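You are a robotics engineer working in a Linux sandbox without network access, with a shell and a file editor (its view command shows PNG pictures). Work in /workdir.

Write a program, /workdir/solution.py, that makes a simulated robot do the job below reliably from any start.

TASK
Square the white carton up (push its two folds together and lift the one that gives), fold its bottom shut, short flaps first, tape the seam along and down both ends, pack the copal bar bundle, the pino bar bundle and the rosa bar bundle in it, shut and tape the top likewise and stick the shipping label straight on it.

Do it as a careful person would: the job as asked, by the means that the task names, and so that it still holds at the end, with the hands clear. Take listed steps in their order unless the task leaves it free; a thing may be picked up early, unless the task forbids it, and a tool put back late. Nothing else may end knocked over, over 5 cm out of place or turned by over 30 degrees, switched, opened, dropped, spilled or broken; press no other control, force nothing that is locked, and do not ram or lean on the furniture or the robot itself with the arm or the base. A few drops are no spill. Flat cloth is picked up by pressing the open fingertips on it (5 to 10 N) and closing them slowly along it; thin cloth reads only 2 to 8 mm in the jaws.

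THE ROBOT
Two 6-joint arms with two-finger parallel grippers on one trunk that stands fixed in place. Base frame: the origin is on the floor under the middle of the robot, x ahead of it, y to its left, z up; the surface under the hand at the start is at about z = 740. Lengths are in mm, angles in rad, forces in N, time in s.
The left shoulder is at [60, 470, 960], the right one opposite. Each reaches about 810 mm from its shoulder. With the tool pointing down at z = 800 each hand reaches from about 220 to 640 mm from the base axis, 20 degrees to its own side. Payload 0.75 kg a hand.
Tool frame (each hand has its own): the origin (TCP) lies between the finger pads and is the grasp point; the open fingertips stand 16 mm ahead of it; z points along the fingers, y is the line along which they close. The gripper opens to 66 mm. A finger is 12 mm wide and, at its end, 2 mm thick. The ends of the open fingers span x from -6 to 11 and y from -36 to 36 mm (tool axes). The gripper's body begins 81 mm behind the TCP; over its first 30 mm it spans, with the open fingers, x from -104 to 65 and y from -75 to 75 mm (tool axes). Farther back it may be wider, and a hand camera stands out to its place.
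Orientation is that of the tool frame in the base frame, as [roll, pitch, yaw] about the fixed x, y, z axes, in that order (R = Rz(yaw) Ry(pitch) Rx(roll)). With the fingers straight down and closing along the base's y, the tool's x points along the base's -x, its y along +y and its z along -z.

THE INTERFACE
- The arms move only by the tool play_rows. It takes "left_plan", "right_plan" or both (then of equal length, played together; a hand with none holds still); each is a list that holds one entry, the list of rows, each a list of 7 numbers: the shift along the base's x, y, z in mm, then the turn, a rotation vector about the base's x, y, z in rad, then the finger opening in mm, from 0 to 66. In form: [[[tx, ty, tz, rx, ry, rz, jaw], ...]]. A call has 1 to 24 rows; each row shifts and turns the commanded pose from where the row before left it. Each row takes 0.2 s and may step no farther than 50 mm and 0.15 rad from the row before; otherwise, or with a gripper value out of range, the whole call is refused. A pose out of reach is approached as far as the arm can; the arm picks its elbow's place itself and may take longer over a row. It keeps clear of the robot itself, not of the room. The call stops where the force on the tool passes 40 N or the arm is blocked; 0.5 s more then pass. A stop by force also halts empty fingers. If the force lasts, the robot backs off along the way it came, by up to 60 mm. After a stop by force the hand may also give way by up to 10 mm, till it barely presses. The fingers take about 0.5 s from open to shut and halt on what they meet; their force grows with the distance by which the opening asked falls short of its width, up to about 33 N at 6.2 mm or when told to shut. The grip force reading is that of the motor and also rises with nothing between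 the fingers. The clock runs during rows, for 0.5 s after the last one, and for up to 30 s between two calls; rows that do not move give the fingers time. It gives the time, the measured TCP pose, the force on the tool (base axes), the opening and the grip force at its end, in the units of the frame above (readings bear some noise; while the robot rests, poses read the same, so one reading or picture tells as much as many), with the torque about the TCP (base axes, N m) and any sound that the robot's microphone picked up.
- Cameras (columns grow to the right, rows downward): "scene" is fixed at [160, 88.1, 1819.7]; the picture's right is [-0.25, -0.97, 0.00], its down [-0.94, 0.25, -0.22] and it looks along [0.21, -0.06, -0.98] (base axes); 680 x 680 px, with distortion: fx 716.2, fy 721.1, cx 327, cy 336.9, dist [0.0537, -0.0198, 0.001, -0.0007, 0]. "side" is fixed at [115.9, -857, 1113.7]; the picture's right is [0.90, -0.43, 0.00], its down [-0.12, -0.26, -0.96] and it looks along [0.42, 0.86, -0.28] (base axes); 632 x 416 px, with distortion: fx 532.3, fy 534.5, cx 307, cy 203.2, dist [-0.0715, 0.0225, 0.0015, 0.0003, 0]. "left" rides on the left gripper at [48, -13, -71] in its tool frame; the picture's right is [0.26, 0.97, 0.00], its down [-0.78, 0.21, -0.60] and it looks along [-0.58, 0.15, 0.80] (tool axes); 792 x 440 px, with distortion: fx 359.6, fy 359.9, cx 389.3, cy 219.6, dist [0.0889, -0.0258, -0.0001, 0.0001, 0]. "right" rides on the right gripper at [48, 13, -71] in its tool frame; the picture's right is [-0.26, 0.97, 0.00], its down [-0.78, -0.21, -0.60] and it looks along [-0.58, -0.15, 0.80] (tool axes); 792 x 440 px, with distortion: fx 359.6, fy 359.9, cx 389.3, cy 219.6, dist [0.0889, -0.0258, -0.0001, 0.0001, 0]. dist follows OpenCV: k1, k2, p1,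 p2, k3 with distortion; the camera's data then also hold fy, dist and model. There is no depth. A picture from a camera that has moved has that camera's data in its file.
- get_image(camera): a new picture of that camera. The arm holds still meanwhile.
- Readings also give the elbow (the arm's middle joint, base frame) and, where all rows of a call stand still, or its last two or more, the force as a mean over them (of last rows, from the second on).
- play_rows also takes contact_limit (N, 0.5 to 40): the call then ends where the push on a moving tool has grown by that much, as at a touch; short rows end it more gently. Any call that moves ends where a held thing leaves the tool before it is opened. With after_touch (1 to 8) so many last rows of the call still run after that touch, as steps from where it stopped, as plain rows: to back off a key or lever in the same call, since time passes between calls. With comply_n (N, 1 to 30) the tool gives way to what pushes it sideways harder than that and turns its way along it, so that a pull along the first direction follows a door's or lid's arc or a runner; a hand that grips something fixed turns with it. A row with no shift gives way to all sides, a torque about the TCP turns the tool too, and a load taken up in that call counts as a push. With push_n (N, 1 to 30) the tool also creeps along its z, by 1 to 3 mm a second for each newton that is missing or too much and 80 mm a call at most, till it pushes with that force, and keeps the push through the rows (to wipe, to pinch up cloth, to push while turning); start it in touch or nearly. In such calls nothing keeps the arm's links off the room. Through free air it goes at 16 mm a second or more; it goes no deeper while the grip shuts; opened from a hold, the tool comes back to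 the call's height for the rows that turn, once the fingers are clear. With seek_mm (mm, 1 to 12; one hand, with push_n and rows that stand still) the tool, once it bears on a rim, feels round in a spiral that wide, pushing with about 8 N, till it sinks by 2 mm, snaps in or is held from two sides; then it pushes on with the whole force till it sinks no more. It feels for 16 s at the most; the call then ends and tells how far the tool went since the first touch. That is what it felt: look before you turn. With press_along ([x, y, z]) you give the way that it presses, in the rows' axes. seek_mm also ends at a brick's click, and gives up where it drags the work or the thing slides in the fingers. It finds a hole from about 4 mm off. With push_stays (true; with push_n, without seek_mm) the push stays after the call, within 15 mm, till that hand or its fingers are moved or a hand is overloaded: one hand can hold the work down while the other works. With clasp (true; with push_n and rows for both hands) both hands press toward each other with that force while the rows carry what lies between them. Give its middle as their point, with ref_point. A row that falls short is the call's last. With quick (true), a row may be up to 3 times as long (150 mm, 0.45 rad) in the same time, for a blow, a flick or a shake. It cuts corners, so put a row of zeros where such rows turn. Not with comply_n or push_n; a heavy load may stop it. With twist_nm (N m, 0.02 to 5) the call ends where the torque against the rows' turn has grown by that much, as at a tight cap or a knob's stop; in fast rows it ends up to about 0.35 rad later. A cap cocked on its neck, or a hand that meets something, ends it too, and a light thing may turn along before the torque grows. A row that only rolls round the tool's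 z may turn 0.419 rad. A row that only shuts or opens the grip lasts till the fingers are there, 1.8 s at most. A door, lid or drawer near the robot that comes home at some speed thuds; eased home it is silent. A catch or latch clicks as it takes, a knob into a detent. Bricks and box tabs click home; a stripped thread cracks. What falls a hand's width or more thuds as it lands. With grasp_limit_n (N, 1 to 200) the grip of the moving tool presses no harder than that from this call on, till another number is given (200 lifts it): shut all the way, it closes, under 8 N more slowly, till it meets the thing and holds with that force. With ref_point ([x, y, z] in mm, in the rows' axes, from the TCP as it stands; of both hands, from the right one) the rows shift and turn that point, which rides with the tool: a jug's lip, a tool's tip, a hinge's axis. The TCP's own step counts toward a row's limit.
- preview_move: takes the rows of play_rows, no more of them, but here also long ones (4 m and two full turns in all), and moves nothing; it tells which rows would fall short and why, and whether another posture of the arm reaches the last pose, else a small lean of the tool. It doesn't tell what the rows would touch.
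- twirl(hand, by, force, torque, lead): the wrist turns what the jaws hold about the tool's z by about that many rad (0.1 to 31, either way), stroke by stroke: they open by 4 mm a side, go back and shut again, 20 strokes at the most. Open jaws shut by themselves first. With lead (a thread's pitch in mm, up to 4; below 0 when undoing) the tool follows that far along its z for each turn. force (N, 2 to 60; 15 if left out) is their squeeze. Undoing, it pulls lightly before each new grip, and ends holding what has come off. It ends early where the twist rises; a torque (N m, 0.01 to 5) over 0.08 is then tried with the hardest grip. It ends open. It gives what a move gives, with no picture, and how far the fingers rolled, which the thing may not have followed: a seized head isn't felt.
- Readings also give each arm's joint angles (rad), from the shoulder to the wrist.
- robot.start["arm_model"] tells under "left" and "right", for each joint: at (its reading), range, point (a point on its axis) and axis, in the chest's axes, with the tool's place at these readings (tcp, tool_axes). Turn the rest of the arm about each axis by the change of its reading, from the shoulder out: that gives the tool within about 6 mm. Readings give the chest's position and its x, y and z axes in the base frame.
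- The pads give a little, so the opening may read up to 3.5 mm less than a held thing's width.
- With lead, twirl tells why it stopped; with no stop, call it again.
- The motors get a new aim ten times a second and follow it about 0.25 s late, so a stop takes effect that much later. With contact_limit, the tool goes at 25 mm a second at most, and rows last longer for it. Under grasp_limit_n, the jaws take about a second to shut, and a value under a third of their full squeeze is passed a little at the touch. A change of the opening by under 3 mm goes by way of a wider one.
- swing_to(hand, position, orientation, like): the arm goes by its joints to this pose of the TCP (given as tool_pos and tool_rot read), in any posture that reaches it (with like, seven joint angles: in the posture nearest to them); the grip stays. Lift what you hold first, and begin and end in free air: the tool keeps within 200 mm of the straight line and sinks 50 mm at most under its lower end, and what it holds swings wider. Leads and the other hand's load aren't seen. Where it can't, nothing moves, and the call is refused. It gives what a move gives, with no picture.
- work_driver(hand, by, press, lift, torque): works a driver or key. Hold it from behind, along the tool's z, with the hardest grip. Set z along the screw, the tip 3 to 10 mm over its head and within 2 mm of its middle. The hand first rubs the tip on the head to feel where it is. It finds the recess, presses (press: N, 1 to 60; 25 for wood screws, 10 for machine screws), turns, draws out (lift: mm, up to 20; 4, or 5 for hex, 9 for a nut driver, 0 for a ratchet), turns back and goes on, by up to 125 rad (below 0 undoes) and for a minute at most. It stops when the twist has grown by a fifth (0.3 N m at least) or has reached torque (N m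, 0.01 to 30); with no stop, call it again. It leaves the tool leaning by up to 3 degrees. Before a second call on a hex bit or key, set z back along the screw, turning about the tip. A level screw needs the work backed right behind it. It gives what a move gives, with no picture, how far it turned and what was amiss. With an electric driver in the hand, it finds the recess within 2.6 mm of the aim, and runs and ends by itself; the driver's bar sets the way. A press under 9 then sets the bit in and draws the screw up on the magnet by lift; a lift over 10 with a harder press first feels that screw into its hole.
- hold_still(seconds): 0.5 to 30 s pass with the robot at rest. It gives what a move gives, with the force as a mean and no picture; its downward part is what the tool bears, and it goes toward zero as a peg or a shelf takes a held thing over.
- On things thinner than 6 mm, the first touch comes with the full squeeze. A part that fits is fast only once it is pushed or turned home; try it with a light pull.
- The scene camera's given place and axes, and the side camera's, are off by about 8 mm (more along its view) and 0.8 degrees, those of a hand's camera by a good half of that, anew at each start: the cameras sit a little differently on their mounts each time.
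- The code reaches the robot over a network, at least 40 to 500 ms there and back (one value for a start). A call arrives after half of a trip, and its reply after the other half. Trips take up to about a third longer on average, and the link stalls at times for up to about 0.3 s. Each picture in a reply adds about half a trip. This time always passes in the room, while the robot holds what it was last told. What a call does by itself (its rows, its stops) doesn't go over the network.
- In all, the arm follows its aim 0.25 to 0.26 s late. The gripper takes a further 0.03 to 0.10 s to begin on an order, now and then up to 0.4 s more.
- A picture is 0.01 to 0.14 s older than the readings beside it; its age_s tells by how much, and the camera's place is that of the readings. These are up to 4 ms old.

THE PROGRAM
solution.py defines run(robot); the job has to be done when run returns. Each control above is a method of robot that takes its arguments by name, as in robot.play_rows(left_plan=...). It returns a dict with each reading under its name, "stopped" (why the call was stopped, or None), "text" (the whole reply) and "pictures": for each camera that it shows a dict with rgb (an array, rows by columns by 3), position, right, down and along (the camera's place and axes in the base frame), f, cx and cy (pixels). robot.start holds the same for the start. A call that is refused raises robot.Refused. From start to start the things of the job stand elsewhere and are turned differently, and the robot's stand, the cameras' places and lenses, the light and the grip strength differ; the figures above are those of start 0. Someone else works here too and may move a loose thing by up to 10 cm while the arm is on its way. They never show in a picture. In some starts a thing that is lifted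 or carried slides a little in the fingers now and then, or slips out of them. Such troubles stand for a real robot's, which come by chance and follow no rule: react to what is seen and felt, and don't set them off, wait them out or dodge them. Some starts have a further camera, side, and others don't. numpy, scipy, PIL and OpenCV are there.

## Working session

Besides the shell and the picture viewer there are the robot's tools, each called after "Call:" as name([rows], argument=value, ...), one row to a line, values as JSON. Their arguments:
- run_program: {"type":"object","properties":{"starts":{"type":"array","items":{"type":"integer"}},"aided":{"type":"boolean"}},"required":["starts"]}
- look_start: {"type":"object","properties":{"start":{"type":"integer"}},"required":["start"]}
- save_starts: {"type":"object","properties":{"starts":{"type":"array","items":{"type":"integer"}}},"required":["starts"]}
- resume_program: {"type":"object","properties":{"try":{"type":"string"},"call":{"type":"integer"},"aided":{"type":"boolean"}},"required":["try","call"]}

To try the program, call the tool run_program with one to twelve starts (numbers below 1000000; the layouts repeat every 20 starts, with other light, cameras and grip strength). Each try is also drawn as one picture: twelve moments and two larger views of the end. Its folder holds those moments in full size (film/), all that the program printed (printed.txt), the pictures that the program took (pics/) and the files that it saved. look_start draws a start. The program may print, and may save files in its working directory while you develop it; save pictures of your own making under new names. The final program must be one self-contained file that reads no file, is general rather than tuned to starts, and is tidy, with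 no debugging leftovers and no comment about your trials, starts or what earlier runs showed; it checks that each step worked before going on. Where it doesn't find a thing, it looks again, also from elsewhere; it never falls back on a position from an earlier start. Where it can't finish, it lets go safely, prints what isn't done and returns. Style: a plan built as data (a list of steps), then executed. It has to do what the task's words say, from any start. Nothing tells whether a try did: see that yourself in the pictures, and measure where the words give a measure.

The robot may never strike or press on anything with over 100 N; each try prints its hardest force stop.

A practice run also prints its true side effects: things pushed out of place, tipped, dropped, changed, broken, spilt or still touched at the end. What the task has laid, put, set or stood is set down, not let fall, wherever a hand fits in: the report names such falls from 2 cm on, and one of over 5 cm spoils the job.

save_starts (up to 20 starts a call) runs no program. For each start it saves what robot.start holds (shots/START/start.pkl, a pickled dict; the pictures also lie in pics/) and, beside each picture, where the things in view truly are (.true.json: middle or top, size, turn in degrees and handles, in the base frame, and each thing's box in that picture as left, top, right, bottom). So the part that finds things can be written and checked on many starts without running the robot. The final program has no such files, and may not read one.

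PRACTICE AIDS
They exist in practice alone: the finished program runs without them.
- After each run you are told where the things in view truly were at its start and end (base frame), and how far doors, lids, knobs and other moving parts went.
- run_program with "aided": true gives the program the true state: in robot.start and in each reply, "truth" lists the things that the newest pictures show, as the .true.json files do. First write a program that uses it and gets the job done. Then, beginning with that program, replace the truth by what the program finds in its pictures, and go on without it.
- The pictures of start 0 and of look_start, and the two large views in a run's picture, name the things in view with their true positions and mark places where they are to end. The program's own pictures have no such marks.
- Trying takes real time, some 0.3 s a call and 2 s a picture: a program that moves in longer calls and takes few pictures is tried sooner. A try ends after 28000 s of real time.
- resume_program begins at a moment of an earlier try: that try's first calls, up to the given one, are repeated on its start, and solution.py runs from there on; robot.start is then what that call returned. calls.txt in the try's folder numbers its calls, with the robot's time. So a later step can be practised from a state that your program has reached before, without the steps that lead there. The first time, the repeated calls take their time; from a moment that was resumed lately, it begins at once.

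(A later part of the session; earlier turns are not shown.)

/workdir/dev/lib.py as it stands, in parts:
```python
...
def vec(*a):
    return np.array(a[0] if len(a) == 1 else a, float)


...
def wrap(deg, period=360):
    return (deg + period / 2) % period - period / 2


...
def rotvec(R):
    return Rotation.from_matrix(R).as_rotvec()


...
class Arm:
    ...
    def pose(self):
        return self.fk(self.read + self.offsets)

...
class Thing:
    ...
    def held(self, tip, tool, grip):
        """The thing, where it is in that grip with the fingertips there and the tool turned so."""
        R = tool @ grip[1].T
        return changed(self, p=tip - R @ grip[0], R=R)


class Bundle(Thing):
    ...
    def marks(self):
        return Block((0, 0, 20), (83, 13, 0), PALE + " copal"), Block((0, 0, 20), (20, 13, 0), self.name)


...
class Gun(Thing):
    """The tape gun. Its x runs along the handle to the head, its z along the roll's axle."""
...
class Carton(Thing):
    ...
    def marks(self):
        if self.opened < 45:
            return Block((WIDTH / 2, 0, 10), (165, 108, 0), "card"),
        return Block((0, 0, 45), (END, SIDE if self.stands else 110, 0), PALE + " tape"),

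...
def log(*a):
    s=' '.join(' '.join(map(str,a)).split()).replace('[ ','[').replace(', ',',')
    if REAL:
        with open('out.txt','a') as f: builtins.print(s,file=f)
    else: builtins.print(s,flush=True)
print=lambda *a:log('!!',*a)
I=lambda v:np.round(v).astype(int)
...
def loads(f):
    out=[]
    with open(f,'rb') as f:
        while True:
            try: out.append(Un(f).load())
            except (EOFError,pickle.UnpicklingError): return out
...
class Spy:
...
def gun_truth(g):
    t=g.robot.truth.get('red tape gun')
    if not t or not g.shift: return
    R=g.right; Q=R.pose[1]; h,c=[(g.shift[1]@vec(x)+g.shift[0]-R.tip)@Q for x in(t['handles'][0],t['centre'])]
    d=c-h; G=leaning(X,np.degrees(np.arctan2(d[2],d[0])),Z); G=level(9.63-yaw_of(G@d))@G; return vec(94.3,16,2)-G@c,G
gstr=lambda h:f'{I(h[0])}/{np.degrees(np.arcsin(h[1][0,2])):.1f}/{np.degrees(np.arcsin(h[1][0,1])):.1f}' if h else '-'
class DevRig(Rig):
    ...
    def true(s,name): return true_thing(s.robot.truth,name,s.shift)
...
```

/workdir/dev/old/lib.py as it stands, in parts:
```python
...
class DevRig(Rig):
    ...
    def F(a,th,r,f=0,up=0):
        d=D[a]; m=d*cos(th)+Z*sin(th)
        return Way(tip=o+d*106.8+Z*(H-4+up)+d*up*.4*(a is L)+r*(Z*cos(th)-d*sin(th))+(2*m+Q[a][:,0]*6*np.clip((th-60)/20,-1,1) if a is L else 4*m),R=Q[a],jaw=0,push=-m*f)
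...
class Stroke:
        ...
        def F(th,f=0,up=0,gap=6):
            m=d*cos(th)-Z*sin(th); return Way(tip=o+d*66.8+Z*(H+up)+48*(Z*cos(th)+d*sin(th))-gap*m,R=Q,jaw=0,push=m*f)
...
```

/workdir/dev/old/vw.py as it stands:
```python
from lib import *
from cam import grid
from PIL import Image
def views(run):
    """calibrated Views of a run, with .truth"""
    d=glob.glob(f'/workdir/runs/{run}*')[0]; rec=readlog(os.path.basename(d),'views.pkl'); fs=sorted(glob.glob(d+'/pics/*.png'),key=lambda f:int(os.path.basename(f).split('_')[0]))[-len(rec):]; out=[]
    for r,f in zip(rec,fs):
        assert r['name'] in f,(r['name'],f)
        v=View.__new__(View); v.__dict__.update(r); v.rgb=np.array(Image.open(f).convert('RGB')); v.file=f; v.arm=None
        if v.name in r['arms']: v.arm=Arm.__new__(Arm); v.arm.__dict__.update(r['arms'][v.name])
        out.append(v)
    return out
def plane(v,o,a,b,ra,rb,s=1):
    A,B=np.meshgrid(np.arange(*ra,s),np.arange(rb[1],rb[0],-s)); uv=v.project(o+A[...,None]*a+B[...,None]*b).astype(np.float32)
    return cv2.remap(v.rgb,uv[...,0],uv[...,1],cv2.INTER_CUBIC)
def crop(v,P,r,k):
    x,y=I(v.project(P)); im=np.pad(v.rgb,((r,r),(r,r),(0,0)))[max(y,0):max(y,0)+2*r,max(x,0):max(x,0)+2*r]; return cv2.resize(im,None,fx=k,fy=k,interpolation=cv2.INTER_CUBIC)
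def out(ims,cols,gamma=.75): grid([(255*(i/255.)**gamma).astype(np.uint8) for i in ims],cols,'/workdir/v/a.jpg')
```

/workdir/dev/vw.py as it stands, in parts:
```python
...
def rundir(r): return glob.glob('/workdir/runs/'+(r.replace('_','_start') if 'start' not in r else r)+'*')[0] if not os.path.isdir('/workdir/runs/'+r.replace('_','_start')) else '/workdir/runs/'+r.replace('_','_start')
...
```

```bash
cd /workdir/dev && export OMP_NUM_THREADS=1 && cat tl.py && python3 tl.py 068 | cut -c1-330; grep -h "grip gun" ../runs/068*/out.txt | cut -c1-140
```

```text
# tl.py RUN... : roller truth through all taping steps
from vw import *
import re
for d in sorted(sum((glob.glob(f'/workdir/runs/{r}*') for r in sys.argv[1:]),[])):
    txt=open(d+'/out.txt').read(); ms=[(m[1],int(m[2])) for m in re.finditer(r'^=\d+ (\S+) #(\d+)',txt,re.M)]; L=None; g=loads(d+'/marks.pkl')[-1]['rig']
    for k,((a,n0),(b,n1)) in enumerate(zip(ms,ms[1:]+[('',9999)])):
        if a!='tape_seam': continue
        L=L or loads(d+'/log.pkl'); seg=txt[txt.index(f'tape_seam #{n0} '):]; seg=seg[:[m.start() for m in re.finditer(r'^=|\Z',seg,re.M)][:3][-1]]
        gg=re.search(r'grip gun #(\d+).*seen(.*?) true.*err(.*)',seg); 
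        if not gg: continue
        s=''
        for e in L:
            if int(gg[1])<e['n']<=n1 and 'right_plan' in e['args']:
                g.left,g.right=g.arms=e['arms']; g.robot=Spy.__new__(Spy); g.robot.truth=e['truth']; c=g.true('carton'); foot,u,n=c.axes; h=gun_truth(g); R=g.right
                G=Gun('gun').held(R.tip,R.pose[1],h); F=vec(-u,n,Z); o=foot+Z*(c.rim+2)
                s+=f" {len(e['args']['right_plan'][0])}r{I(F@(G.nose-o))}{np.degrees(np.arcsin(G.R[:,0]@u)):.0f}"+'~'*e['heard'].count('rip')+'S'*('snap' in e['heard'])
        log(d[-11:-8]+d[-3:].replace('t','_'),n0,'GAPS' if 'gaps' in seg else 'ok',gg[2],'e'+gg[3],s)
068_48 212 GAPS [41 -2 -24]/47.4/-0.2 e[1 -3 2] 14r[-140 -1 -53]-50 14r[-123 -1 -28]-49~ 24r[-45 0 12]-13~~~ 1r[-45 0 13]-13 24r[120 0 6]48~~~ 17r[120 3 -42]66~ 11r[128 0 -42]21S 9r[186 0 54]4
068_48 278 ok [42 -1 -22]/46.0/-0.2 e[2 -1 2] 14r[-139 1 -54]-50 14r[-124 0 -31]-47~ 24r[-40 -1 12]-13~~~ 1r[-40 -1 12]-13 24r[125 -3 5]48~~~ 17r[120 -1 -41]66~~ 11r[127 -1 -42]21S 9r[191 -1 54]2
068_48 509 GAPS [39 -2 -21]/44.1/-0.4 e[3 -2 5] 14r[-139 1 -53]-50 14r[-123 4 -26]-47~~S 24r[-42 -5 10]-13~~~ 1r[-40 -7 11]-14 24r[124 -6 6]48~~~ 17r[121 -2 -44]66~ 11r[128 -1 -43]21~S 9r[194 -1 59]2S
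068_48 575 GAPS [39 -3 -21]/44.0/-0.4 e[3 -3 6] 14r[-138 3 -53]-51 14r[-123 7 -28]-46~~S 24r[-35 -8 11]-15~~ 1r[-35 -9 10]-14 24r[127 -13 4]47S 17r[121 -15 -48]64 11r[130 -15 -42]20 9r[192 -11 60]3
068_49 230 ok [46 -2 -23]/48.0/-0.2 e[1 -2 2] 14r[-137 0 -50]-52 14r[-123 1 -19]-50~~ 24r[-43 0 12]-13~~ 1r[-43 -1 12]-13 24r[121 0 4]47~~~ 17r[120 -3 -45]65~~ 11r[129 -3 -42]20S 9r[187 -3 55]3
068_49 455 ok [44 -2 -22]/43.5/-0.4 e[1 -1 6] 14r[-141 7 -50]-51 14r[-122 4 -23]-50~ 24r[-46 -5 10]-13~~ 1r[-46 -3 10]-13 24r[124 -5 2]46~~~ 17r[120 -2 -49]64~~S 11r[131 -1 -42]19 9r[192 -2 61]1S
068_51 202 ok [46 -2 -24]/45.9/-0.3 e[2 -1 8] 14r[-139 6 -48]-51 14r[-124 9 -27]-47 2r[-147 6 -68]-46 14r[-124 10 -26]-47 2r[-148 4 -67]-46 14r[-123 6 -28]-46~ 24r[-32 -1 11]-16~~~ 1r[-32 -1 11]-16 24r[128 -3 -3]46~~~ 17r[120 -6 -61]61~ 11r[134 -3 -44]18 9r[199 -2 51]0S
068_51 437 GAPS - e[99 0 0] BAD 14r[-138 -1 -50]-52 14r[-123 -2 -25]-48~~S 24r[-37 -13 11]-16 1r[-35 -14 11]-16S 24r[145 -26 -17]39 17r[122 -21 -67]58 11r[163 -7 -45]15 9r[231 23 53]-2
068_51 503 GAPS [46 -1 -23]/46.2/-0.2 e[1 -2 3] 14r[-140 0 -50]-51 14r[-122 0 -35]-47~~S 24r[-34 -20 11]-16~ 1r[-34 -20 11]-16 24r[128 -24 -1]46S 17r[124 -32 -56]61 11r[135 -30 -46]18 9r[192 -1 54]2
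068_53 215 GAPS [47 -1 -26]/43.7/-0.2 e[0 -4 16] BAD 14r[-136 -9 -50]-52 14r[-124 -2 -32]-47 2r[-144 -6 -70]-46 14r[-124 -8 -32]-46 2r[-146 -9 -71]-46 14r[-123 -8 -33]-46 24r[-36 -28 13]-16 1r[-37 -27 12]-16 24r[115 -112 -3]41 17r[96 -103 -58]58 11r[111 -109 -47]18 9r[180 -137 57]-0
068_53 307 GAPS [45 0 -31]/40.8/-0.2 e[0 -5 13] BAD 14r[-132 -7 -49]-52 14r[-121 -7 -42]-46 2r[-139 -10 -65]-48 14r[-122 -11 -38]-46 2r[-138 -14 -64]-48 14r[-121 -15 -39]-47 24r[-42 -24 12]-14 1r[-40 -25 13]-14 24r[131 -61 1]43 17r[121 -60 -48]61 11r[132 -73 -33]20 9r[197 -28 54]1
068_54 238 ok [43 -1 -18]/48.4/-0.2 e[2 -3 4] 14r[-141 2 -54]-50 14r[-123 2 -25]-50~~ 24r[-45 -2 12]-13~~~ 1r[-44 -1 12]-13 24r[122 -2 7]47~~~ 17r[121 -5 -41]66~~ 11r[129 -10 -42]21S 9r[180 -4 54]5
068_54 480 ok [43 0 -19]/49.4/0.0 e[2 -2 4] 14r[-139 6 -52]-50 14r[-123 5 -25]-49~~S 24r[-46 2 11]-12~~ 1r[-46 2 11]-12 24r[123 1 7]48~~~ 17r[122 1 -40]66~~ 11r[129 3 -42]21~S 9r[183 4 56]4
068_56 210 ok [40 0 -19]/48.8/-0.1 e[2 -1 2] 14r[-138 -1 -49]-51 14r[-121 3 -28]-49~~ 24r[-43 0 12]-13~~~ 1r[-41 1 12]-13 24r[123 -3 6]47~~~ 17r[120 0 -42]66~~ 11r[129 1 -44]21S 9r[182 1 53]5
068_58 200 ok [40 -2 -19]/50.1/-0.3 e[2 -1 3] 14r[-138 0 -45]-51 14r[-122 0 -22]-50~~ 24r[-42 1 12]-13~~~ 1r[-42 1 12]-13 24r[127 0 4]46~~~ 17r[120 -3 -44]66~~ 11r[127 0 -42]22S 9r[188 0 57]4
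068_58 454 ok [41 -2 -21]/51.9/-0.3 e[2 0 3] 14r[-137 -1 -44]-52 14r[-123 1 -18]-50~~ 24r[-43 -7 12]-13~~ 1r[-43 -7 12]-13 24r[126 -6 5]46~~~ 17r[121 -4 -45]65~~ 11r[130 -3 -42]20~S 9r[191 -3 59]3
068_60 213 ok [43 0 -22]/49.1/-0.2 e[1 -4 3] 14r[-140 2 -52]-51 14r[-122 2 -25]-51~~ 24r[-46 3 12]-13~~~ 1r[-46 2 12]-13 24r[123 -4 6]47~~~ 17r[120 1 -41]66~~ 11r[126 0 -42]21S 9r[181 -2 55]5
068_60 444 ok [48 0 -26]/46.9/-0.1 e[0 -5 4] 14r[-140 6 -51]-51 14r[-123 6 -22]-49~~~S 24r[-46 0 10]-13~~ 1r[-46 0 10]-13 24r[121 -6 6]47~~~ 17r[120 -3 -43]65~~ 11r[130 -3 -44]20~S 9r[191 -3 56]2S
grip gun #220 meant[46 0 -17]/49.0/0.0 seen[41 -2 -24]/47.4/-0.2 true[43 0 -21]/47.0/-1.4 s[5] w21.6 roller err[1 -3 2]
grip gun #286 meant[46 0 -17]/49.0/0.0 seen[42 -1 -22]/46.0/-0.2 true[45 0 -22]/46.6/-0.8 s[6] w21.6 roller err[2 -1 2]
grip gun #517 meant[46 0 -17]/49.0/0.0 seen[39 -2 -21]/44.1/-0.4 true[43 0 -23]/45.9/-1.2 s[5] w21.6 roller err[3 -2 5]
grip gun #583 meant[46 0 -17]/49.0/0.0 seen[39 -3 -21]/44.0/-0.4 true[43 -1 -23]/46.3/-1.6 s[4] w21.6 roller err[3 -3 6]
grip gun #238 meant[46 0 -17]/49.0/0.0 seen[46 -2 -23]/48.0/-0.2 true[47 -4 -19]/47.6/-0.4 s[5] w21.7 roller err[1 -2 2]
grip gun #463 meant[46 0 -17]/49.0/0.0 seen[44 -2 -22]/43.5/-0.4 true[47 -4 -24]/46.0/-0.1 s[5] w21.6 roller err[1 -1 6]
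grip gun #210 meant[46 0 -17]/49.0/0.0 seen[46 -2 -24]/45.9/-0.3 true[48 -3 -21]/47.3/-0.3 s[5] w22.0 roller err[2 -1 8]
grip gun #445 meant[46 0 -17]/49.0/0.0 seen- true[49 -3 -25]/45.3/-3.8 s[3] w20.9 roller err[99 0 0] BAD
grip gun #511 meant[46 0 -17]/49.0/0.0 seen[46 -1 -23]/46.2/-0.2 true[47 -2 -21]/46.7/-0.7 s[5] w21.7 roller err[1 -2 3]
grip gun #223 meant[46 0 -17]/49.0/0.0 seen[47 -1 -26]/43.7/-0.2 true[48 -3 -19]/46.6/-0.6 s[4] w21.7 roller err[0 -4 16] BAD
grip gun #315 meant[46 0 -17]/49.0/0.0 seen[45 0 -31]/40.8/-0.2 true[47 -4 -24]/42.7/-0.5 s[3] w19.4 roller err[0 -5 13] BAD
grip gun #246 meant[46 0 -17]/49.0/0.0 seen[43 -1 -18]/48.4/-0.2 true[45 0 -17]/49.4/-1.4 s[6] w21.8 roller err[2 -3 4]
grip gun #488 meant[46 0 -17]/49.0/0.0 seen[43 0 -19]/49.4/0.0 true[46 1 -16]/50.0/-0.9 s[6] w21.8 roller err[2 -2 4]
grip gun #218 meant[46 0 -17]/49.0/0.0 seen[40 0 -19]/48.8/-0.1 true[43 2 -18]/49.1/-0.9 s[6] w21.6 roller err[2 -1 2]
grip gun #208 meant[46 0 -17]/49.0/0.0 seen[40 -2 -19]/50.1/-0.3 true[43 -2 -19]/51.1/-0.5 s[6] w21.8 roller err[2 -1 3]
grip gun #462 meant[46 0 -17]/49.0/0.0 seen[41 -2 -21]/51.9/-0.3 true[43 -2 -19]/52.2/-0.2 s[6] w21.8 roller err[2 0 3]
grip gun #221 meant[46 0 -17]/49.0/0.0 seen[43 0 -22]/49.1/-0.2 true[45 -1 -19]/49.1/-1.1 s[4] w21.6 roller err[1 -4 3]
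grip gun #452 meant[46 0 -17]/49.0/0.0 seen[48 0 -26]/46.9/-0.1 true[49 -1 -23]/47.2/-1.4 s[4] w21.6 roller err[0 -5 4]
```

```bash
cd /workdir/dev && sed -n '/^class Gun/,/^class Carton/p' src/40_things.py; cat vw.py
```

```text
class Gun(Thing):
    """The tape gun. Its x runs along the handle to the head, its z along the roll's axle."""

    height = 27
    home = None                                  # its place at first
    hold = vec(46, 0, -17), leaning(X, 49, Z)    # the grip in which it hangs
    firmness = 1.0                               # how hard it is pressed on, against the usual
    roller = vec(235, -34, 0)
    parts = (Block((5, 0, 0), (63, 10.5, 16), "red"), Drum((130, 26.5, 0), (53, 53, 26), "tape"),
             Drum((130, 26.5, 26), (37, 37, 1), "red"), Drum(roller, (12, 12, 27), "black slate tape"),
             Block((200, 6.5, 0), (52, 0.3, 24), "tape", level(-62.7)),
             Block((112, 9, -27), (57, 30, 0.7), PALE + " slate"))
    marks = (Block((5, 0, 40), (58, 9, 0), "red"), Drum((130, 26.5, 53), (33, 33, 0), "red"),
             Drum((130, 26.5, 53), (50, 50, 0), "red tape"))

    @property
    def nose(self):
        return self.p + self.R @ self.roller


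CARD = 3.6
LENGTH, WIDTH, FLAP = 210.0, 130.0, 65.0                  # inner sizes
END, SIDE = LENGTH / 2 + CARD / 2, WIDTH / 2 + CARD / 2   # from the middle to the middle of a wall
LONG_CREASE, SHORT_CREASE = 48.0, 44.0                    # from the middle to the flaps' creases
BOTTOM, TOP = 0, 1
LONG, SHORT = slice(0, 4, 2), slice(1, 4, 2)


@functools.lru_cache(64)
def carton_parts(opened, folds):
    """The four walls, the four bottom flaps and the four top flaps."""
    reach = WIDTH * vec(cos(opened), 0, sin(opened))
    left, right = vec(-LENGTH, 0, -WIDTH) / 2, vec(LENGTH, 0, -WIDTH) / 2
    corners = left, right, right + reach, left + reach, left
    walls, flaps = [], ([], [])
    for i, (a, b) in enumerate(zip(corners, corners[1:])):
        half, along = norm(b - a) / 2, unit(b - a)
        inward, crease = vec(-along[2], 0, along[0]), (LONG_CREASE, SHORT_CREASE)[i % 2]
        middle = (a + b - inward * CARD) / 2
        walls.append(Block(middle, (half, crease, CARD / 2), PALE, vec(along, Y, inward).T))
        for end, out in enumerate((-Y, Y)):
            c, s = cos(folds[4 * end + i]), sin(folds[4 * end + i])
            axes = vec(along, out * c + inward * s, inward * c - out * s)
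            flaps[end].append(Block(middle + out * crease + axes[1] * FLAP / 2,
                                    (half - 3, FLAP / 2, CARD / 2), PALE, axes.T))
    return *walls, *flaps[BOTTOM], *flaps[TOP]


class Carton(Thing):
#!/usr/bin/env python3
# vw.py RUN_start n0 n1 [size] [thing] [o=overlay believed|t=true] [r=radius]  -> v/a.jpg ; crops about the thing
import os; os.environ['OMP_NUM_THREADS']='1'
import lib; from lib import *
from PIL import Image; import sys, cam
def rundir(r): return glob.glob('/workdir/runs/'+(r.replace('_','_start') if 'start' not in r else r)+'*')[0] if not os.path.isdir('/workdir/runs/'+r.replace('_','_start')) else '/workdir/runs/'+r.replace('_','_start')
def views(r,n0=0,n1=9999,dev=False):
    d=rundir(r); rec=loads(d+'/views.pkl'); fs=[f for f in sorted(glob.glob(d+'/pics/*.png'),key=lambda f:int(os.path.basename(f).split('_')[0]))][-len(rec):]
    g=loads(d+'/marks.pkl')[-1]['rig']; out=[]
    for x,f in zip(rec,fs):
        v=x['view']
        if n0<=v.n<=n1:
            assert v.name in f,(v.name,f)
            v.rgb=np.array(Image.open(f).convert('RGB')); v.truth,v.things,v.shift,v.file=x['truth'],x['things'],x['shift'],f
            v.true=lambda name,v=v:true_thing(v.truth,name,v.shift)
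            x['view']=None
            yield v.develop(g.whites[v.name]) if dev else v
def crop(v,p,r=170,size=400,things=(),pts=(),tag=''):
    c=v.project(vec(p)); k=size/(2*r*v.K[0,0]/norm(p-v.p)); M=vec([k,0,size/2-k*c[0]],[0,k,size/2-k*c[1]])
    im=cv2.warpAffine(v.rgb,M,(size,size),flags=cv2.INTER_CUBIC); f=lambda P:np.rint(v.project(P)@M[:,:2].T+M[:,2]).astype(int)
    for th,col in zip(things,((0,255,0),(255,0,255))):
        for b in th.blocks():
            o=vec(b.outline((v.p-b.p)@b.R))
            for q in f(b.p+o[:,:3]@b.R.T) if len(o) else (): cv2.circle(im,tuple(map(int,q)),0,col,-1)
    for P,col in pts: cv2.circle(im,tuple(map(int,f(vec(P)))),2,col,-1)
    cv2.putText(im,f'{tag} {v.n} {v.name}',(4,14),0,0.45,(255,255,0),1); return im
def sheet(ims,cols=4): cam.grid(ims,cols,'/workdir/v/a.jpg')
if __name__=='__main__':
    a=sys.argv[1:]; opt=dict(x.split('=') for x in a if '=' in x); a=[x for x in a if '=' not in x]; ims=[]; name=opt.get('n','carton')
    for r,n0,n1 in zip(a[::3],a[1::3],a[2::3]):
        for v in views(r,int(n0),int(n1)):
            if v.name in opt.get('c',v.name):
                t=v.true(name) or v.things[name]
                ims.append(crop(v,t.p+Z*float(opt.get('z',30)),float(opt.get('r',170)),int(opt.get('s',380)),[dict(t=t,b=v.things[name])[k] for k in opt.get('o','')],tag=r))
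    sheet(ims,int(opt.get('cols',4)))
02:50 WHOLE PROGRAM written in dev/src (50_start,55_bundles,60_carton,65_flaps,70_plan). mk.py [final|dev] [help] [tries=N] [stop=I] [RUN_start:step]; sv.py -> surveys/NN.pkl; dry.py [layouts] kinematic dry run (export OMP_NUM_THREADS=1).
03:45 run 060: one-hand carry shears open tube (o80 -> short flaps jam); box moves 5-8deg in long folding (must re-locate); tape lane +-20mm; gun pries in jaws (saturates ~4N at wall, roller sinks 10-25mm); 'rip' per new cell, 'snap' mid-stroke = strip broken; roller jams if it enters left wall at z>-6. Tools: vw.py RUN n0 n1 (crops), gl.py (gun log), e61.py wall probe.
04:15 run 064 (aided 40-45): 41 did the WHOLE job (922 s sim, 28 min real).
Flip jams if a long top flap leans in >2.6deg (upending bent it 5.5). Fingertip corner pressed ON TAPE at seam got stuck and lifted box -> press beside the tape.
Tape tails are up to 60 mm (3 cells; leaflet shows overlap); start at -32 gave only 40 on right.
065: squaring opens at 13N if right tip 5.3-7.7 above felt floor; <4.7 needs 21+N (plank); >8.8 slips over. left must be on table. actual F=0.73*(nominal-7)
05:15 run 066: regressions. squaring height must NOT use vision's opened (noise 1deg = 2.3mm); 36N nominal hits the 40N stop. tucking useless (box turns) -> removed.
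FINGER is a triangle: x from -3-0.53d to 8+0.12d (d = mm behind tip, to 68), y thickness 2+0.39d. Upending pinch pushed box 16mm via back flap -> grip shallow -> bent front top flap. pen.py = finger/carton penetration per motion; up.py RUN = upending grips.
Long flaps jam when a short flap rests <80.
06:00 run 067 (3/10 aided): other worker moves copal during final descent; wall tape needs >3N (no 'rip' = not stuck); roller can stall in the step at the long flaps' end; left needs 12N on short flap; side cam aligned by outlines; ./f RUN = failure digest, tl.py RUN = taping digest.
```

```bash
cd /workdir/dev && export OMP_NUM_THREADS=1 && ./vw.py 068_48 243 247 068_48 540 544 068_51 534 538 r=150 s=380 z=20
```

```text
(no output)
```

View /workdir/v/a.jpg

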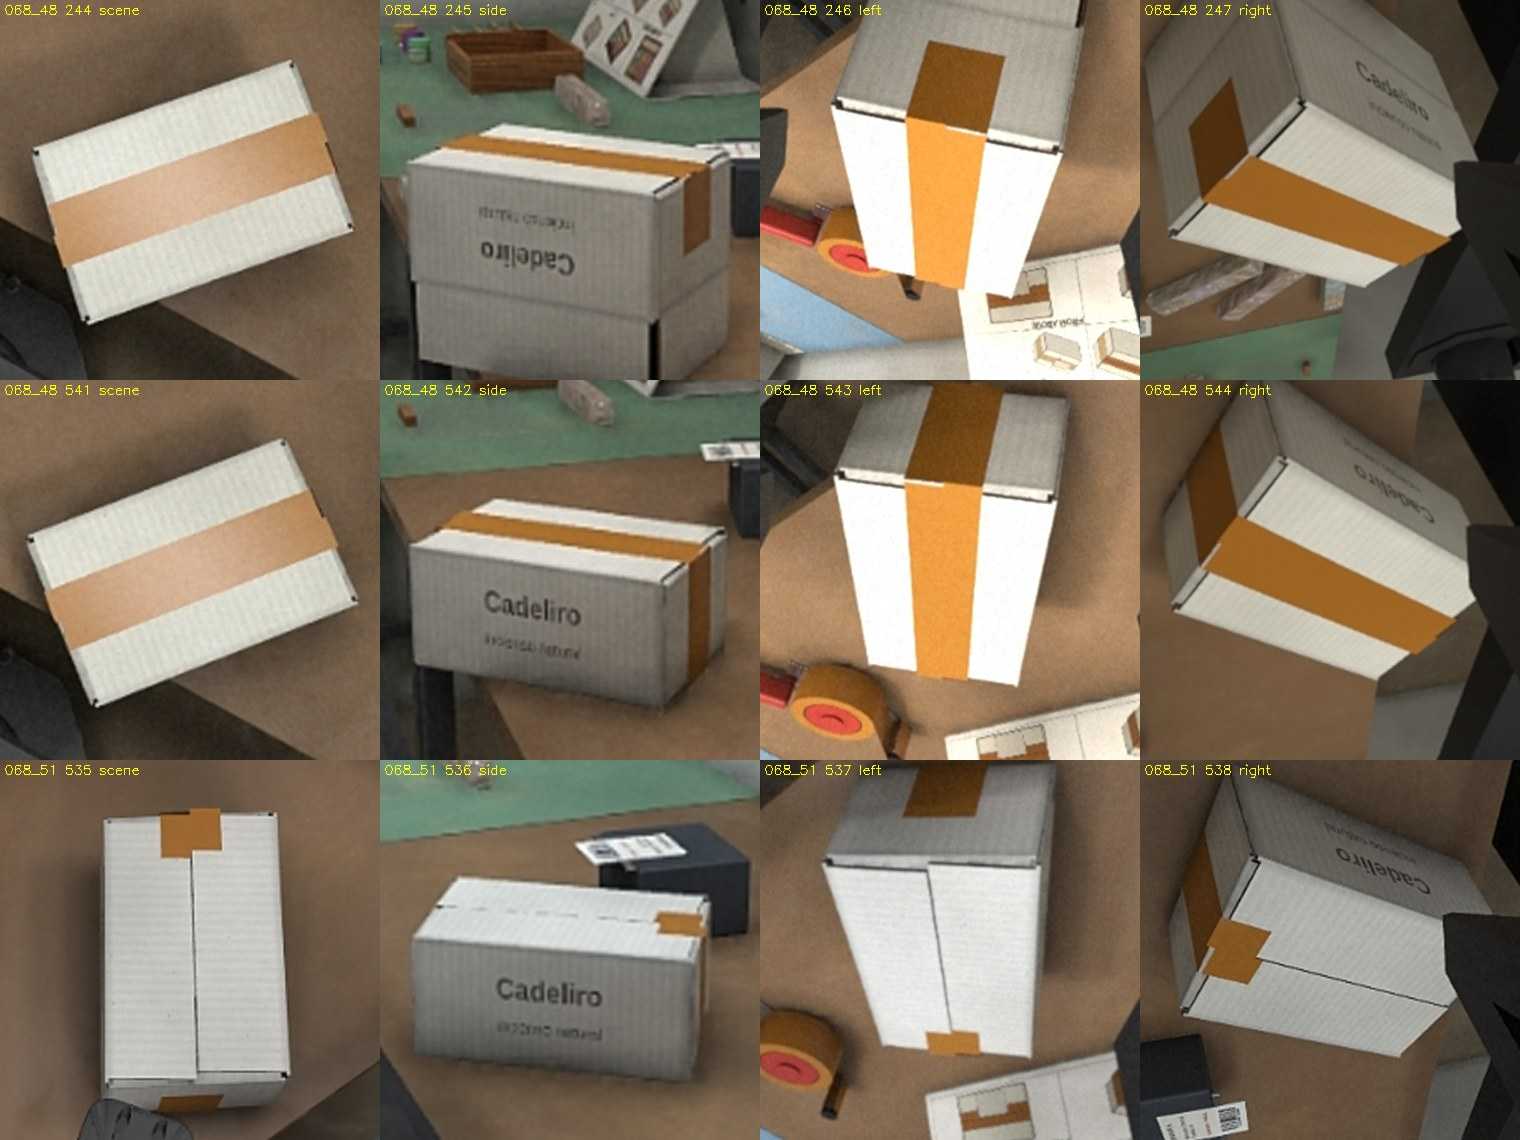

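```bash
cd /workdir/dev && export OMP_NUM_THREADS=1 && cat > tw.py <<'E'
# tw.py RUN_start n0 n1 ... : gun + box through calls
from vw import *
a=sys.argv[1:]
for r,n0,n1 in zip(a[::3],a[1::3],a[2::3]):
    d=rundir(r); g=loads(d+'/marks.pkl')[-1]['rig']; log('*',r); c0=None
    for e in loads(d+'/log.pkl'):
        if int(n0)<=e['n']<=int(n1) and e['control']=='play_rows':
            g.left,g.right=g.arms=e['arms']; g.robot=Spy.__new__(Spy); g.robot.truth=e['truth']; c=g.true('carton'); foot,u,n=c.axes; h=gun_truth(g); R=g.right; L=g.left
            G=Gun('gun').held(R.tip,R.pose[1],h); F=vec(-u,n,Z); o=foot+Z*(c.rim+2); c0=c0 or c; t=e['truth']['red tape gun']
            log(e['n'],'LR'['right_plan' in e['args']],'rol',I(F@(G.nose-o)),f'lean{np.degrees(np.arcsin(G.R[:,0]@u)):.0f} ax',I(np.degrees(F@G.R[:,2])[[0,2]]),'F',I(F@R.force),f'w{R.width:.1f}',gstr(h),'herr',I(F@(R.pose[0]-R.goal[0])),I(F@np.degrees(rotvec(R.pose[1]@R.goal[1].T))),'box',I(F@(c.foot-c0.foot))[:2],f'{wrap(c.yaw-c0.yaw,180):.0f} o{c.opened:.0f}','L',I(F@(L.tip-o)),I(F@L.force),'~'*e['heard'].count('rip')+'S'*('snap' in e['heard']))
E
python3 tw.py 068_53 216 236 068_51 438 455 068_51 504 520 068_60 214 230
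```

```text
* 068_53
216 R rol [-178 9 55] lean-36 ax [46 32] F [-3 3 -2] w22.0 [47 1 -21]/45.5/-1.5 herr [-136 -80 -49] [6 49 -81] box [0 0] 0 o90 L [34 -8 4] [-4 0 7]
217 R rol [-151 -17 31] lean5 ax [1 1] F [-2 4 -2] w22.0 [49 -4 -19]/45.8/-0.7 herr [3 -1 -3] [0 1 0] box [0 0] 0 o90 L [34 -8 4] [-2 0 7]
218 L rol [-150 -16 32] lean5 ax [1 0] F [-2 4 -2] w22.0 [49 -4 -19]/46.1/-0.3 herr [3 -1 -3] [0 1 0] box [0 0] 0 o90 L [34 -8 4] [-7 -2 11]
224 R rol [-136 -9 -50] lean-52 ax [-1 -2] F [4 -2 -3] w21.7 [48 -4 -20]/45.7/-0.2 herr [1 -3 -2] [0 0 0] box [0 0] 0 o90 L [34 -8 4] [-6 0 12]
225 R rol [-124 -2 -32] lean-47 ax [-1 -4] F [-4 1 -7] w22.0 [48 -5 -20]/46.1/-6.6 herr [5 1 4] [-1 -2 1] box [0 0] 0 o90 L [34 -8 4] [-3 1 13]
226 R rol [-144 -6 -70] lean-46 ax [-1 -3] F [-1 1 -3] w22.0 [47 -5 -20]/46.2/-6.3 herr [3 -1 -3] [0 0 1] box [0 0] 0 o90 L [34 -8 4] [-5 -1 12]
227 R rol [-124 -8 -32] lean-46 ax [-3 -4] F [-4 0 -6] w22.4 [47 -5 -20]/44.4/-7.0 herr [8 2 7] [-2 -2 2] box [1 0] 0 o90 L [34 -8 4] [-2 0 12]
228 R rol [-146 -9 -71] lean-46 ax [-2 -2] F [-1 0 -3] w22.0 [47 -5 -20]/44.4/-6.6 herr [3 0 -3] [0 0 1] box [1 0] 0 o90 L [34 -8 4] [-5 -1 11]
229 R rol [-123 -8 -33] lean-46 ax [-4 -3] F [-5 1 -7] w22.4 [46 -5 -20]/44.1/-6.9 herr [9 2 7] [-2 -2 2] box [1 0] 0 o90 L [34 -8 4] [-1 1 14]
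230 R rol [-36 -28 13] lean-16 ax [-1 5] F [-5 3 7] w21.7 [46 -3 -21]/39.5/2.7 herr [2 -1 -3] [1 1 0] box [1 0] 0 o90 L [34 -8 4] [-4 0 11]
231 R rol [-37 -27 12] lean-16 ax [-1 4] F [-3 3 5] w21.7 [46 -3 -21]/39.8/2.3 herr [3 -1 -3] [1 1 0] box [1 0] 0 o90 L [34 -8 4] [-4 1 11]
232 L rol [-35 -26 12] lean-16 ax [-1 5] F [-3 3 5] w21.7 [46 -3 -20]/39.4/2.7 herr [5 -1 -4] [1 1 0] box [2 -1] 0 o90 L [31 -9 37] [0 1 -2]
233 L rol [-36 -58 11] lean-15 ax [-20 2] F [0 3 2] w21.7 [45 -3 -21]/42.2/2.9 herr [6 -3 -4] [1 1 0] box [4 49] -20 o93 L [32 -13 5] [0 -4 15]
234 R rol [115 -112 -3] lean41 ax [-18 -1] F [-5 -3 -5] w21.7 [47 -3 -23]/44.1/1.2 herr [-38 8 93] [8 20 1] box [4 51] -20 o93 L [32 -13 5] [0 -4 18]
235 R rol [96 -103 -58] lean58 ax [-14 -2] F [1 0 -3] w21.7 [46 -2 -24]/43.3/4.4 herr [-12 12 -5] [0 1 -3] box [4 51] -20 o93 L [32 -13 5] [-1 -3 19]
236 R rol [111 -109 -47] lean18 ax [-17 -1] F [4 2 -3] w21.7 [46 -2 -23]/43.6/4.4 herr [-6 2 0] [0 0 -2] box [4 51] -20 o93 L [32 -13 5] [0 -4 18]
* 068_51
438 R rol [-122 -8 96] lean-38 ax [43 38] F [3 -3 -5] w21.0 [50 -1 -22]/45.5/-4.9 herr [-80 -130 -22] [6 58 -93] box [0 0] 0 o87 L [40 -4 5] [0 -1 8]
439 R rol [-161 -1 27] lean9 ax [1 0] F [1 -4 -4] w20.9 [48 -4 -25]/45.8/-4.3 herr [1 1 -6] [0 0 0] box [0 0] -0 o87 L [40 -4 5] [-1 -2 8]
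440 L rol [-160 -2 27] lean8 ax [0 1] F [1 -3 -5] w20.9 [48 -4 -25]/45.4/-3.9 herr [1 2 -5] [0 0 0] box [0 0] -0 o87 L [40 -4 5] [-7 -2 12]
446 R rol [-138 -1 -50] lean-52 ax [0 0] F [5 -2 -3] w20.9 [51 -4 -24]/44.6/-3.8 herr [-1 2 -2] [0 0 0] box [0 0] -0 o87 L [40 -4 5] [-6 -2 12]
447 R rol [-123 -2 -25] lean-48 ax [-3 -1] F [-7 1 -6] w23.0 [50 -5 -24]/42.8/-7.5 herr [6 6 7] [-2 -3 2] box [0 0] -0 o87 L [40 -4 5] [-2 -1 14] ~~S
448 R rol [-37 -13 11] lean-16 ax [0 4] F [-4 4 5] w20.7 [47 -4 -27]/42.0/-0.5 herr [1 2 -4] [1 0 0] box [1 0] 0 o87 L [40 -4 5] [-3 0 11]
449 R rol [-35 -14 11] lean-16 ax [0 4] F [-4 4 4] w20.7 [46 -3 -26]/41.7/-0.1 herr [2 2 -4] [1 0 0] box [1 0] 0 o87 L [40 -4 5] [-4 -1 10] S
450 L rol [-34 -15 10] lean-16 ax [0 4] F [-3 3 3] w20.7 [46 -4 -27]/41.8/-0.1 herr [3 2 -5] [1 0 0] box [1 0] -0 o87 L [40 -8 35] [0 0 -2]
451 L rol [-33 -13 11] lean-17 ax [0 4] F [-3 2 1] w20.7 [46 -4 -26]/42.3/0.4 herr [3 1 -5] [1 0 0] box [1 0] -0 o87 L [21 57 7] [6 1 19]
452 R rol [145 -26 -17] lean39 ax [4 4] F [-4 -4 -5] w20.8 [43 0 -32]/40.2/3.2 herr [-43 -2 90] [0 22 0] box [1 0] -0 o87 L [20 58 8] [6 2 22]
453 R rol [122 -21 -67] lean58 ax [8 2] F [2 1 -2] w20.9 [43 2 -32]/40.2/3.9 herr [-14 6 -2] [-1 1 -3] box [1 0] 0 o87 L [20 58 7] [5 1 21]
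454 R rol [163 -7 -45] lean15 ax [13 9] F [2 4 -3] w20.0 [41 -1 -32]/35.2/2.5 herr [-8 1 1] [0 0 -1] box [-25 -9] 8 o87 L [44 76 -25] [-2 0 0]
455 R rol [231 23 53] lean-2 ax [9 3] F [0 0 -7] w20.0 [43 -1 -33]/42.7/2.5 herr [0 0 -1] [0 0 0] box [-25 -9] 8 o87 L [44 76 -26] [0 -1 0]
* 068_51
504 R rol [-103 -4 118] lean-34 ax [38 42] F [3 -1 -5] w21.7 [49 1 -19]/47.4/-1.0 herr [-41 -146 -20] [12 72 -97] box [0 0] 0 o87 L [43 -3 5] [-3 -2 8]
505 R rol [-137 7 27] lean1 ax [1 -6] F [2 -3 -6] w21.7 [47 -2 -22]/47.2/-0.5 herr [-1 0 -3] [0 0 0] box [0 0] 0 o87 L [43 -3 5] [-3 -1 8]
506 L rol [-137 7 28] lean2 ax [1 -7] F [2 -2 -5] w21.7 [48 -2 -22]/47.3/-0.5 herr [-1 0 -2] [0 0 0] box [0 0] 0 o87 L [43 -3 5] [-4 -2 10]
512 R rol [-140 0 -50] lean-51 ax [0 -5] F [7 -4 -3] w21.7 [50 -2 -20]/46.1/-1.0 herr [0 0 -1] [0 0 0] box [0 0] 0 o87 L [43 -3 5] [-5 -4 10]
513 R rol [-122 0 -35] lean-47 ax [-3 -5] F [3 -2 -4] w23.0 [49 -3 -21]/44.3/-7.0 herr [9 6 0] [-1 -1 2] box [0 0] 0 o87 L [43 -3 5] [-5 -3 12] ~~S
514 R rol [-34 -20 11] lean-16 ax [0 1] F [-4 3 3] w22.0 [46 -2 -23]/41.2/2.5 herr [3 1 -6] [1 2 0] box [0 0] 0 o87 L [43 -3 5] [-4 -3 11] ~
515 R rol [-34 -20 11] lean-16 ax [-1 1] F [-3 2 2] w22.0 [46 -2 -23]/41.3/2.6 herr [3 1 -6] [1 2 0] box [0 0] 0 o87 L [43 -3 5] [-5 -4 11]
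516 L rol [-34 -19 11] lean-16 ax [0 1] F [-3 3 4] w22.0 [46 -2 -23]/41.4/2.6 herr [3 1 -6] [1 2 0] box [1 0] 0 o87 L [41 -4 38] [1 1 -3]
517 L rol [-31 -18 12] lean-17 ax [0 0] F [-3 3 2] w22.0 [46 -1 -23]/41.9/2.9 herr [3 0 -6] [1 2 0] box [0 0] 0 o87 L [18 57 7] [-3 -1 19]
518 R rol [128 -24 -1] lean46 ax [5 -1] F [-3 -3 -4] w21.7 [43 1 -27]/40.9/-0.5 herr [-44 -8 95] [0 22 1] box [0 0] 0 o87 L [18 58 7] [-2 -1 19] S
519 R rol [124 -32 -56] lean61 ax [11 -2] F [5 -1 1] w22.4 [42 2 -28]/37.3/4.4 herr [-10 2 0] [-1 1 -2] box [0 0] 0 o87 L [18 58 7] [-1 -1 20]
520 R rol [135 -30 -46] lean18 ax [5 2] F [4 3 -5] w22.4 [43 -1 -26]/38.0/4.4 herr [-4 -2 0] [0 1 -2] box [0 0] 0 o87 L [18 58 7] [0 0 20]
* 068_60
214 R rol [-88 10 63] lean-37 ax [45 35] F [2 -2 -6] w21.6 [49 -2 -20]/47.7/-1.2 herr [-44 -98 -48] [7 52 -88] box [0 0] 0 o90 L [34 -2 5] [-3 0 8]
215 R rol [-151 -2 27] lean5 ax [0 0] F [1 -4 -5] w21.6 [44 -1 -20]/48.9/-0.8 herr [1 1 -1] [0 0 0] box [0 0] 0 o90 L [34 -2 5] [-3 1 8]
216 L rol [-151 -2 27] lean5 ax [0 0] F [1 -3 -6] w21.6 [44 0 -19]/48.8/-0.8 herr [1 1 -1] [0 0 0] box [0 0] -0 o90 L [34 -2 5] [-6 -1 13]
222 R rol [-140 2 -52] lean-51 ax [-1 0] F [5 -4 -4] w21.6 [44 -1 -17]/48.5/-1.4 herr [-1 -1 0] [0 0 0] box [0 0] 0 o90 L [35 -2 5] [-7 -2 12]
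223 R rol [-122 2 -25] lean-51 ax [-1 -1] F [0 -3 -5] w21.9 [43 0 -18]/48.5/-2.9 herr [1 2 1] [-1 -2 1] box [1 0] 0 o90 L [34 -2 5] [-2 0 13] ~~
224 R rol [-46 3 12] lean-13 ax [1 0] F [-2 3 3] w21.6 [44 0 -20]/49.1/-0.5 herr [2 1 0] [0 1 0] box [1 0] 0 o90 L [34 -3 5] [-2 0 10] ~~~
225 R rol [-46 2 12] lean-13 ax [0 0] F [-2 4 4] w21.6 [44 -1 -20]/49.0/-0.6 herr [3 1 0] [0 1 0] box [1 0] 0 o90 L [34 -3 5] [-2 0 10]
226 L rol [-46 2 12] lean-13 ax [0 0] F [-2 4 3] w21.6 [44 -1 -20]/48.9/-0.6 herr [3 1 0] [0 1 0] box [1 0] 0 o90 L [33 -6 37] [0 1 -1]
227 L rol [-44 3 12] lean-13 ax [0 0] F [-1 3 1] w21.6 [44 0 -20]/48.9/-0.6 herr [4 1 0] [0 1 0] box [1 0] 0 o90 L [18 57 6] [-1 0 16]
228 R rol [123 -4 6] lean47 ax [0 0] F [-4 -3 -6] w21.6 [43 0 -24]/48.8/-1.1 herr [-43 -1 97] [0 22 0] box [1 0] 0 o90 L [18 57 6] [-1 0 18] ~~~
229 R rol [120 1 -41] lean66 ax [0 -1] F [8 1 0] w21.9 [44 0 -24]/49.7/0.7 herr [0 1 1] [-1 1 -1] box [1 0] 0 o90 L [18 58 6] [0 0 18] ~~
230 R rol [126 0 -42] lean21 ax [1 -1] F [6 3 -2] w21.9 [43 0 -23]/49.6/1.1 herr [1 -2 2] [-1 2 -1] box [1 0] 0 o90 L [18 58 6] [0 -1 19] S
```

```bash
cd /workdir/dev && export OMP_NUM_THREADS=1 && python3 - <<'E'
from vw import *
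d=rundir('068_53')
for e in loads(d+'/log.pkl'):
    if e['n'] in(100,224,225,230): print(e['n'],e['truth']['red tape gun'])
E
sed -n '222,226p' ../runs/068_start53/calls.txt | cut -c1-200; ./vw.py 068_53 219 223 068_53 206 210 068_60 218 221 n=gun r=150 s=400 z=0
```

```text
!! 224 {'name': 'red tape gun','centre': [545.0,-331.0,900.0],'size': [307.0,125.0,58.0],'yaw': 135.0,'tilt': 98,'foot_top_z': [753.0,1046.0],'handles': [[589.0,-378.0,970.0]],'n': 224}
!! 225 {'name': 'red tape gun','centre': [537.0,-315.0,930.0],'size': [307.0,125.0,58.0],'yaw': 135.0,'tilt': 100,'foot_top_z': [777.0,1082.0],'handles': [[575.0,-359.0,1005.0]],'n': 225}
!! 230 {'name': 'red tape gun','centre': [429.0,-227.0,1037.0],'size': [307.0,125.0,58.0],'yaw': 155.0,'tilt': 86,'foot_top_z': [870.0,1203.0],'handles': [[442.0,-229.0,1131.0]],'n': 230}
222 419.9 s get_image
223 420.2 s get_image
224 423.9 s play_rows
225 427.3 s play_rows
226 428.4 s play_rows
```

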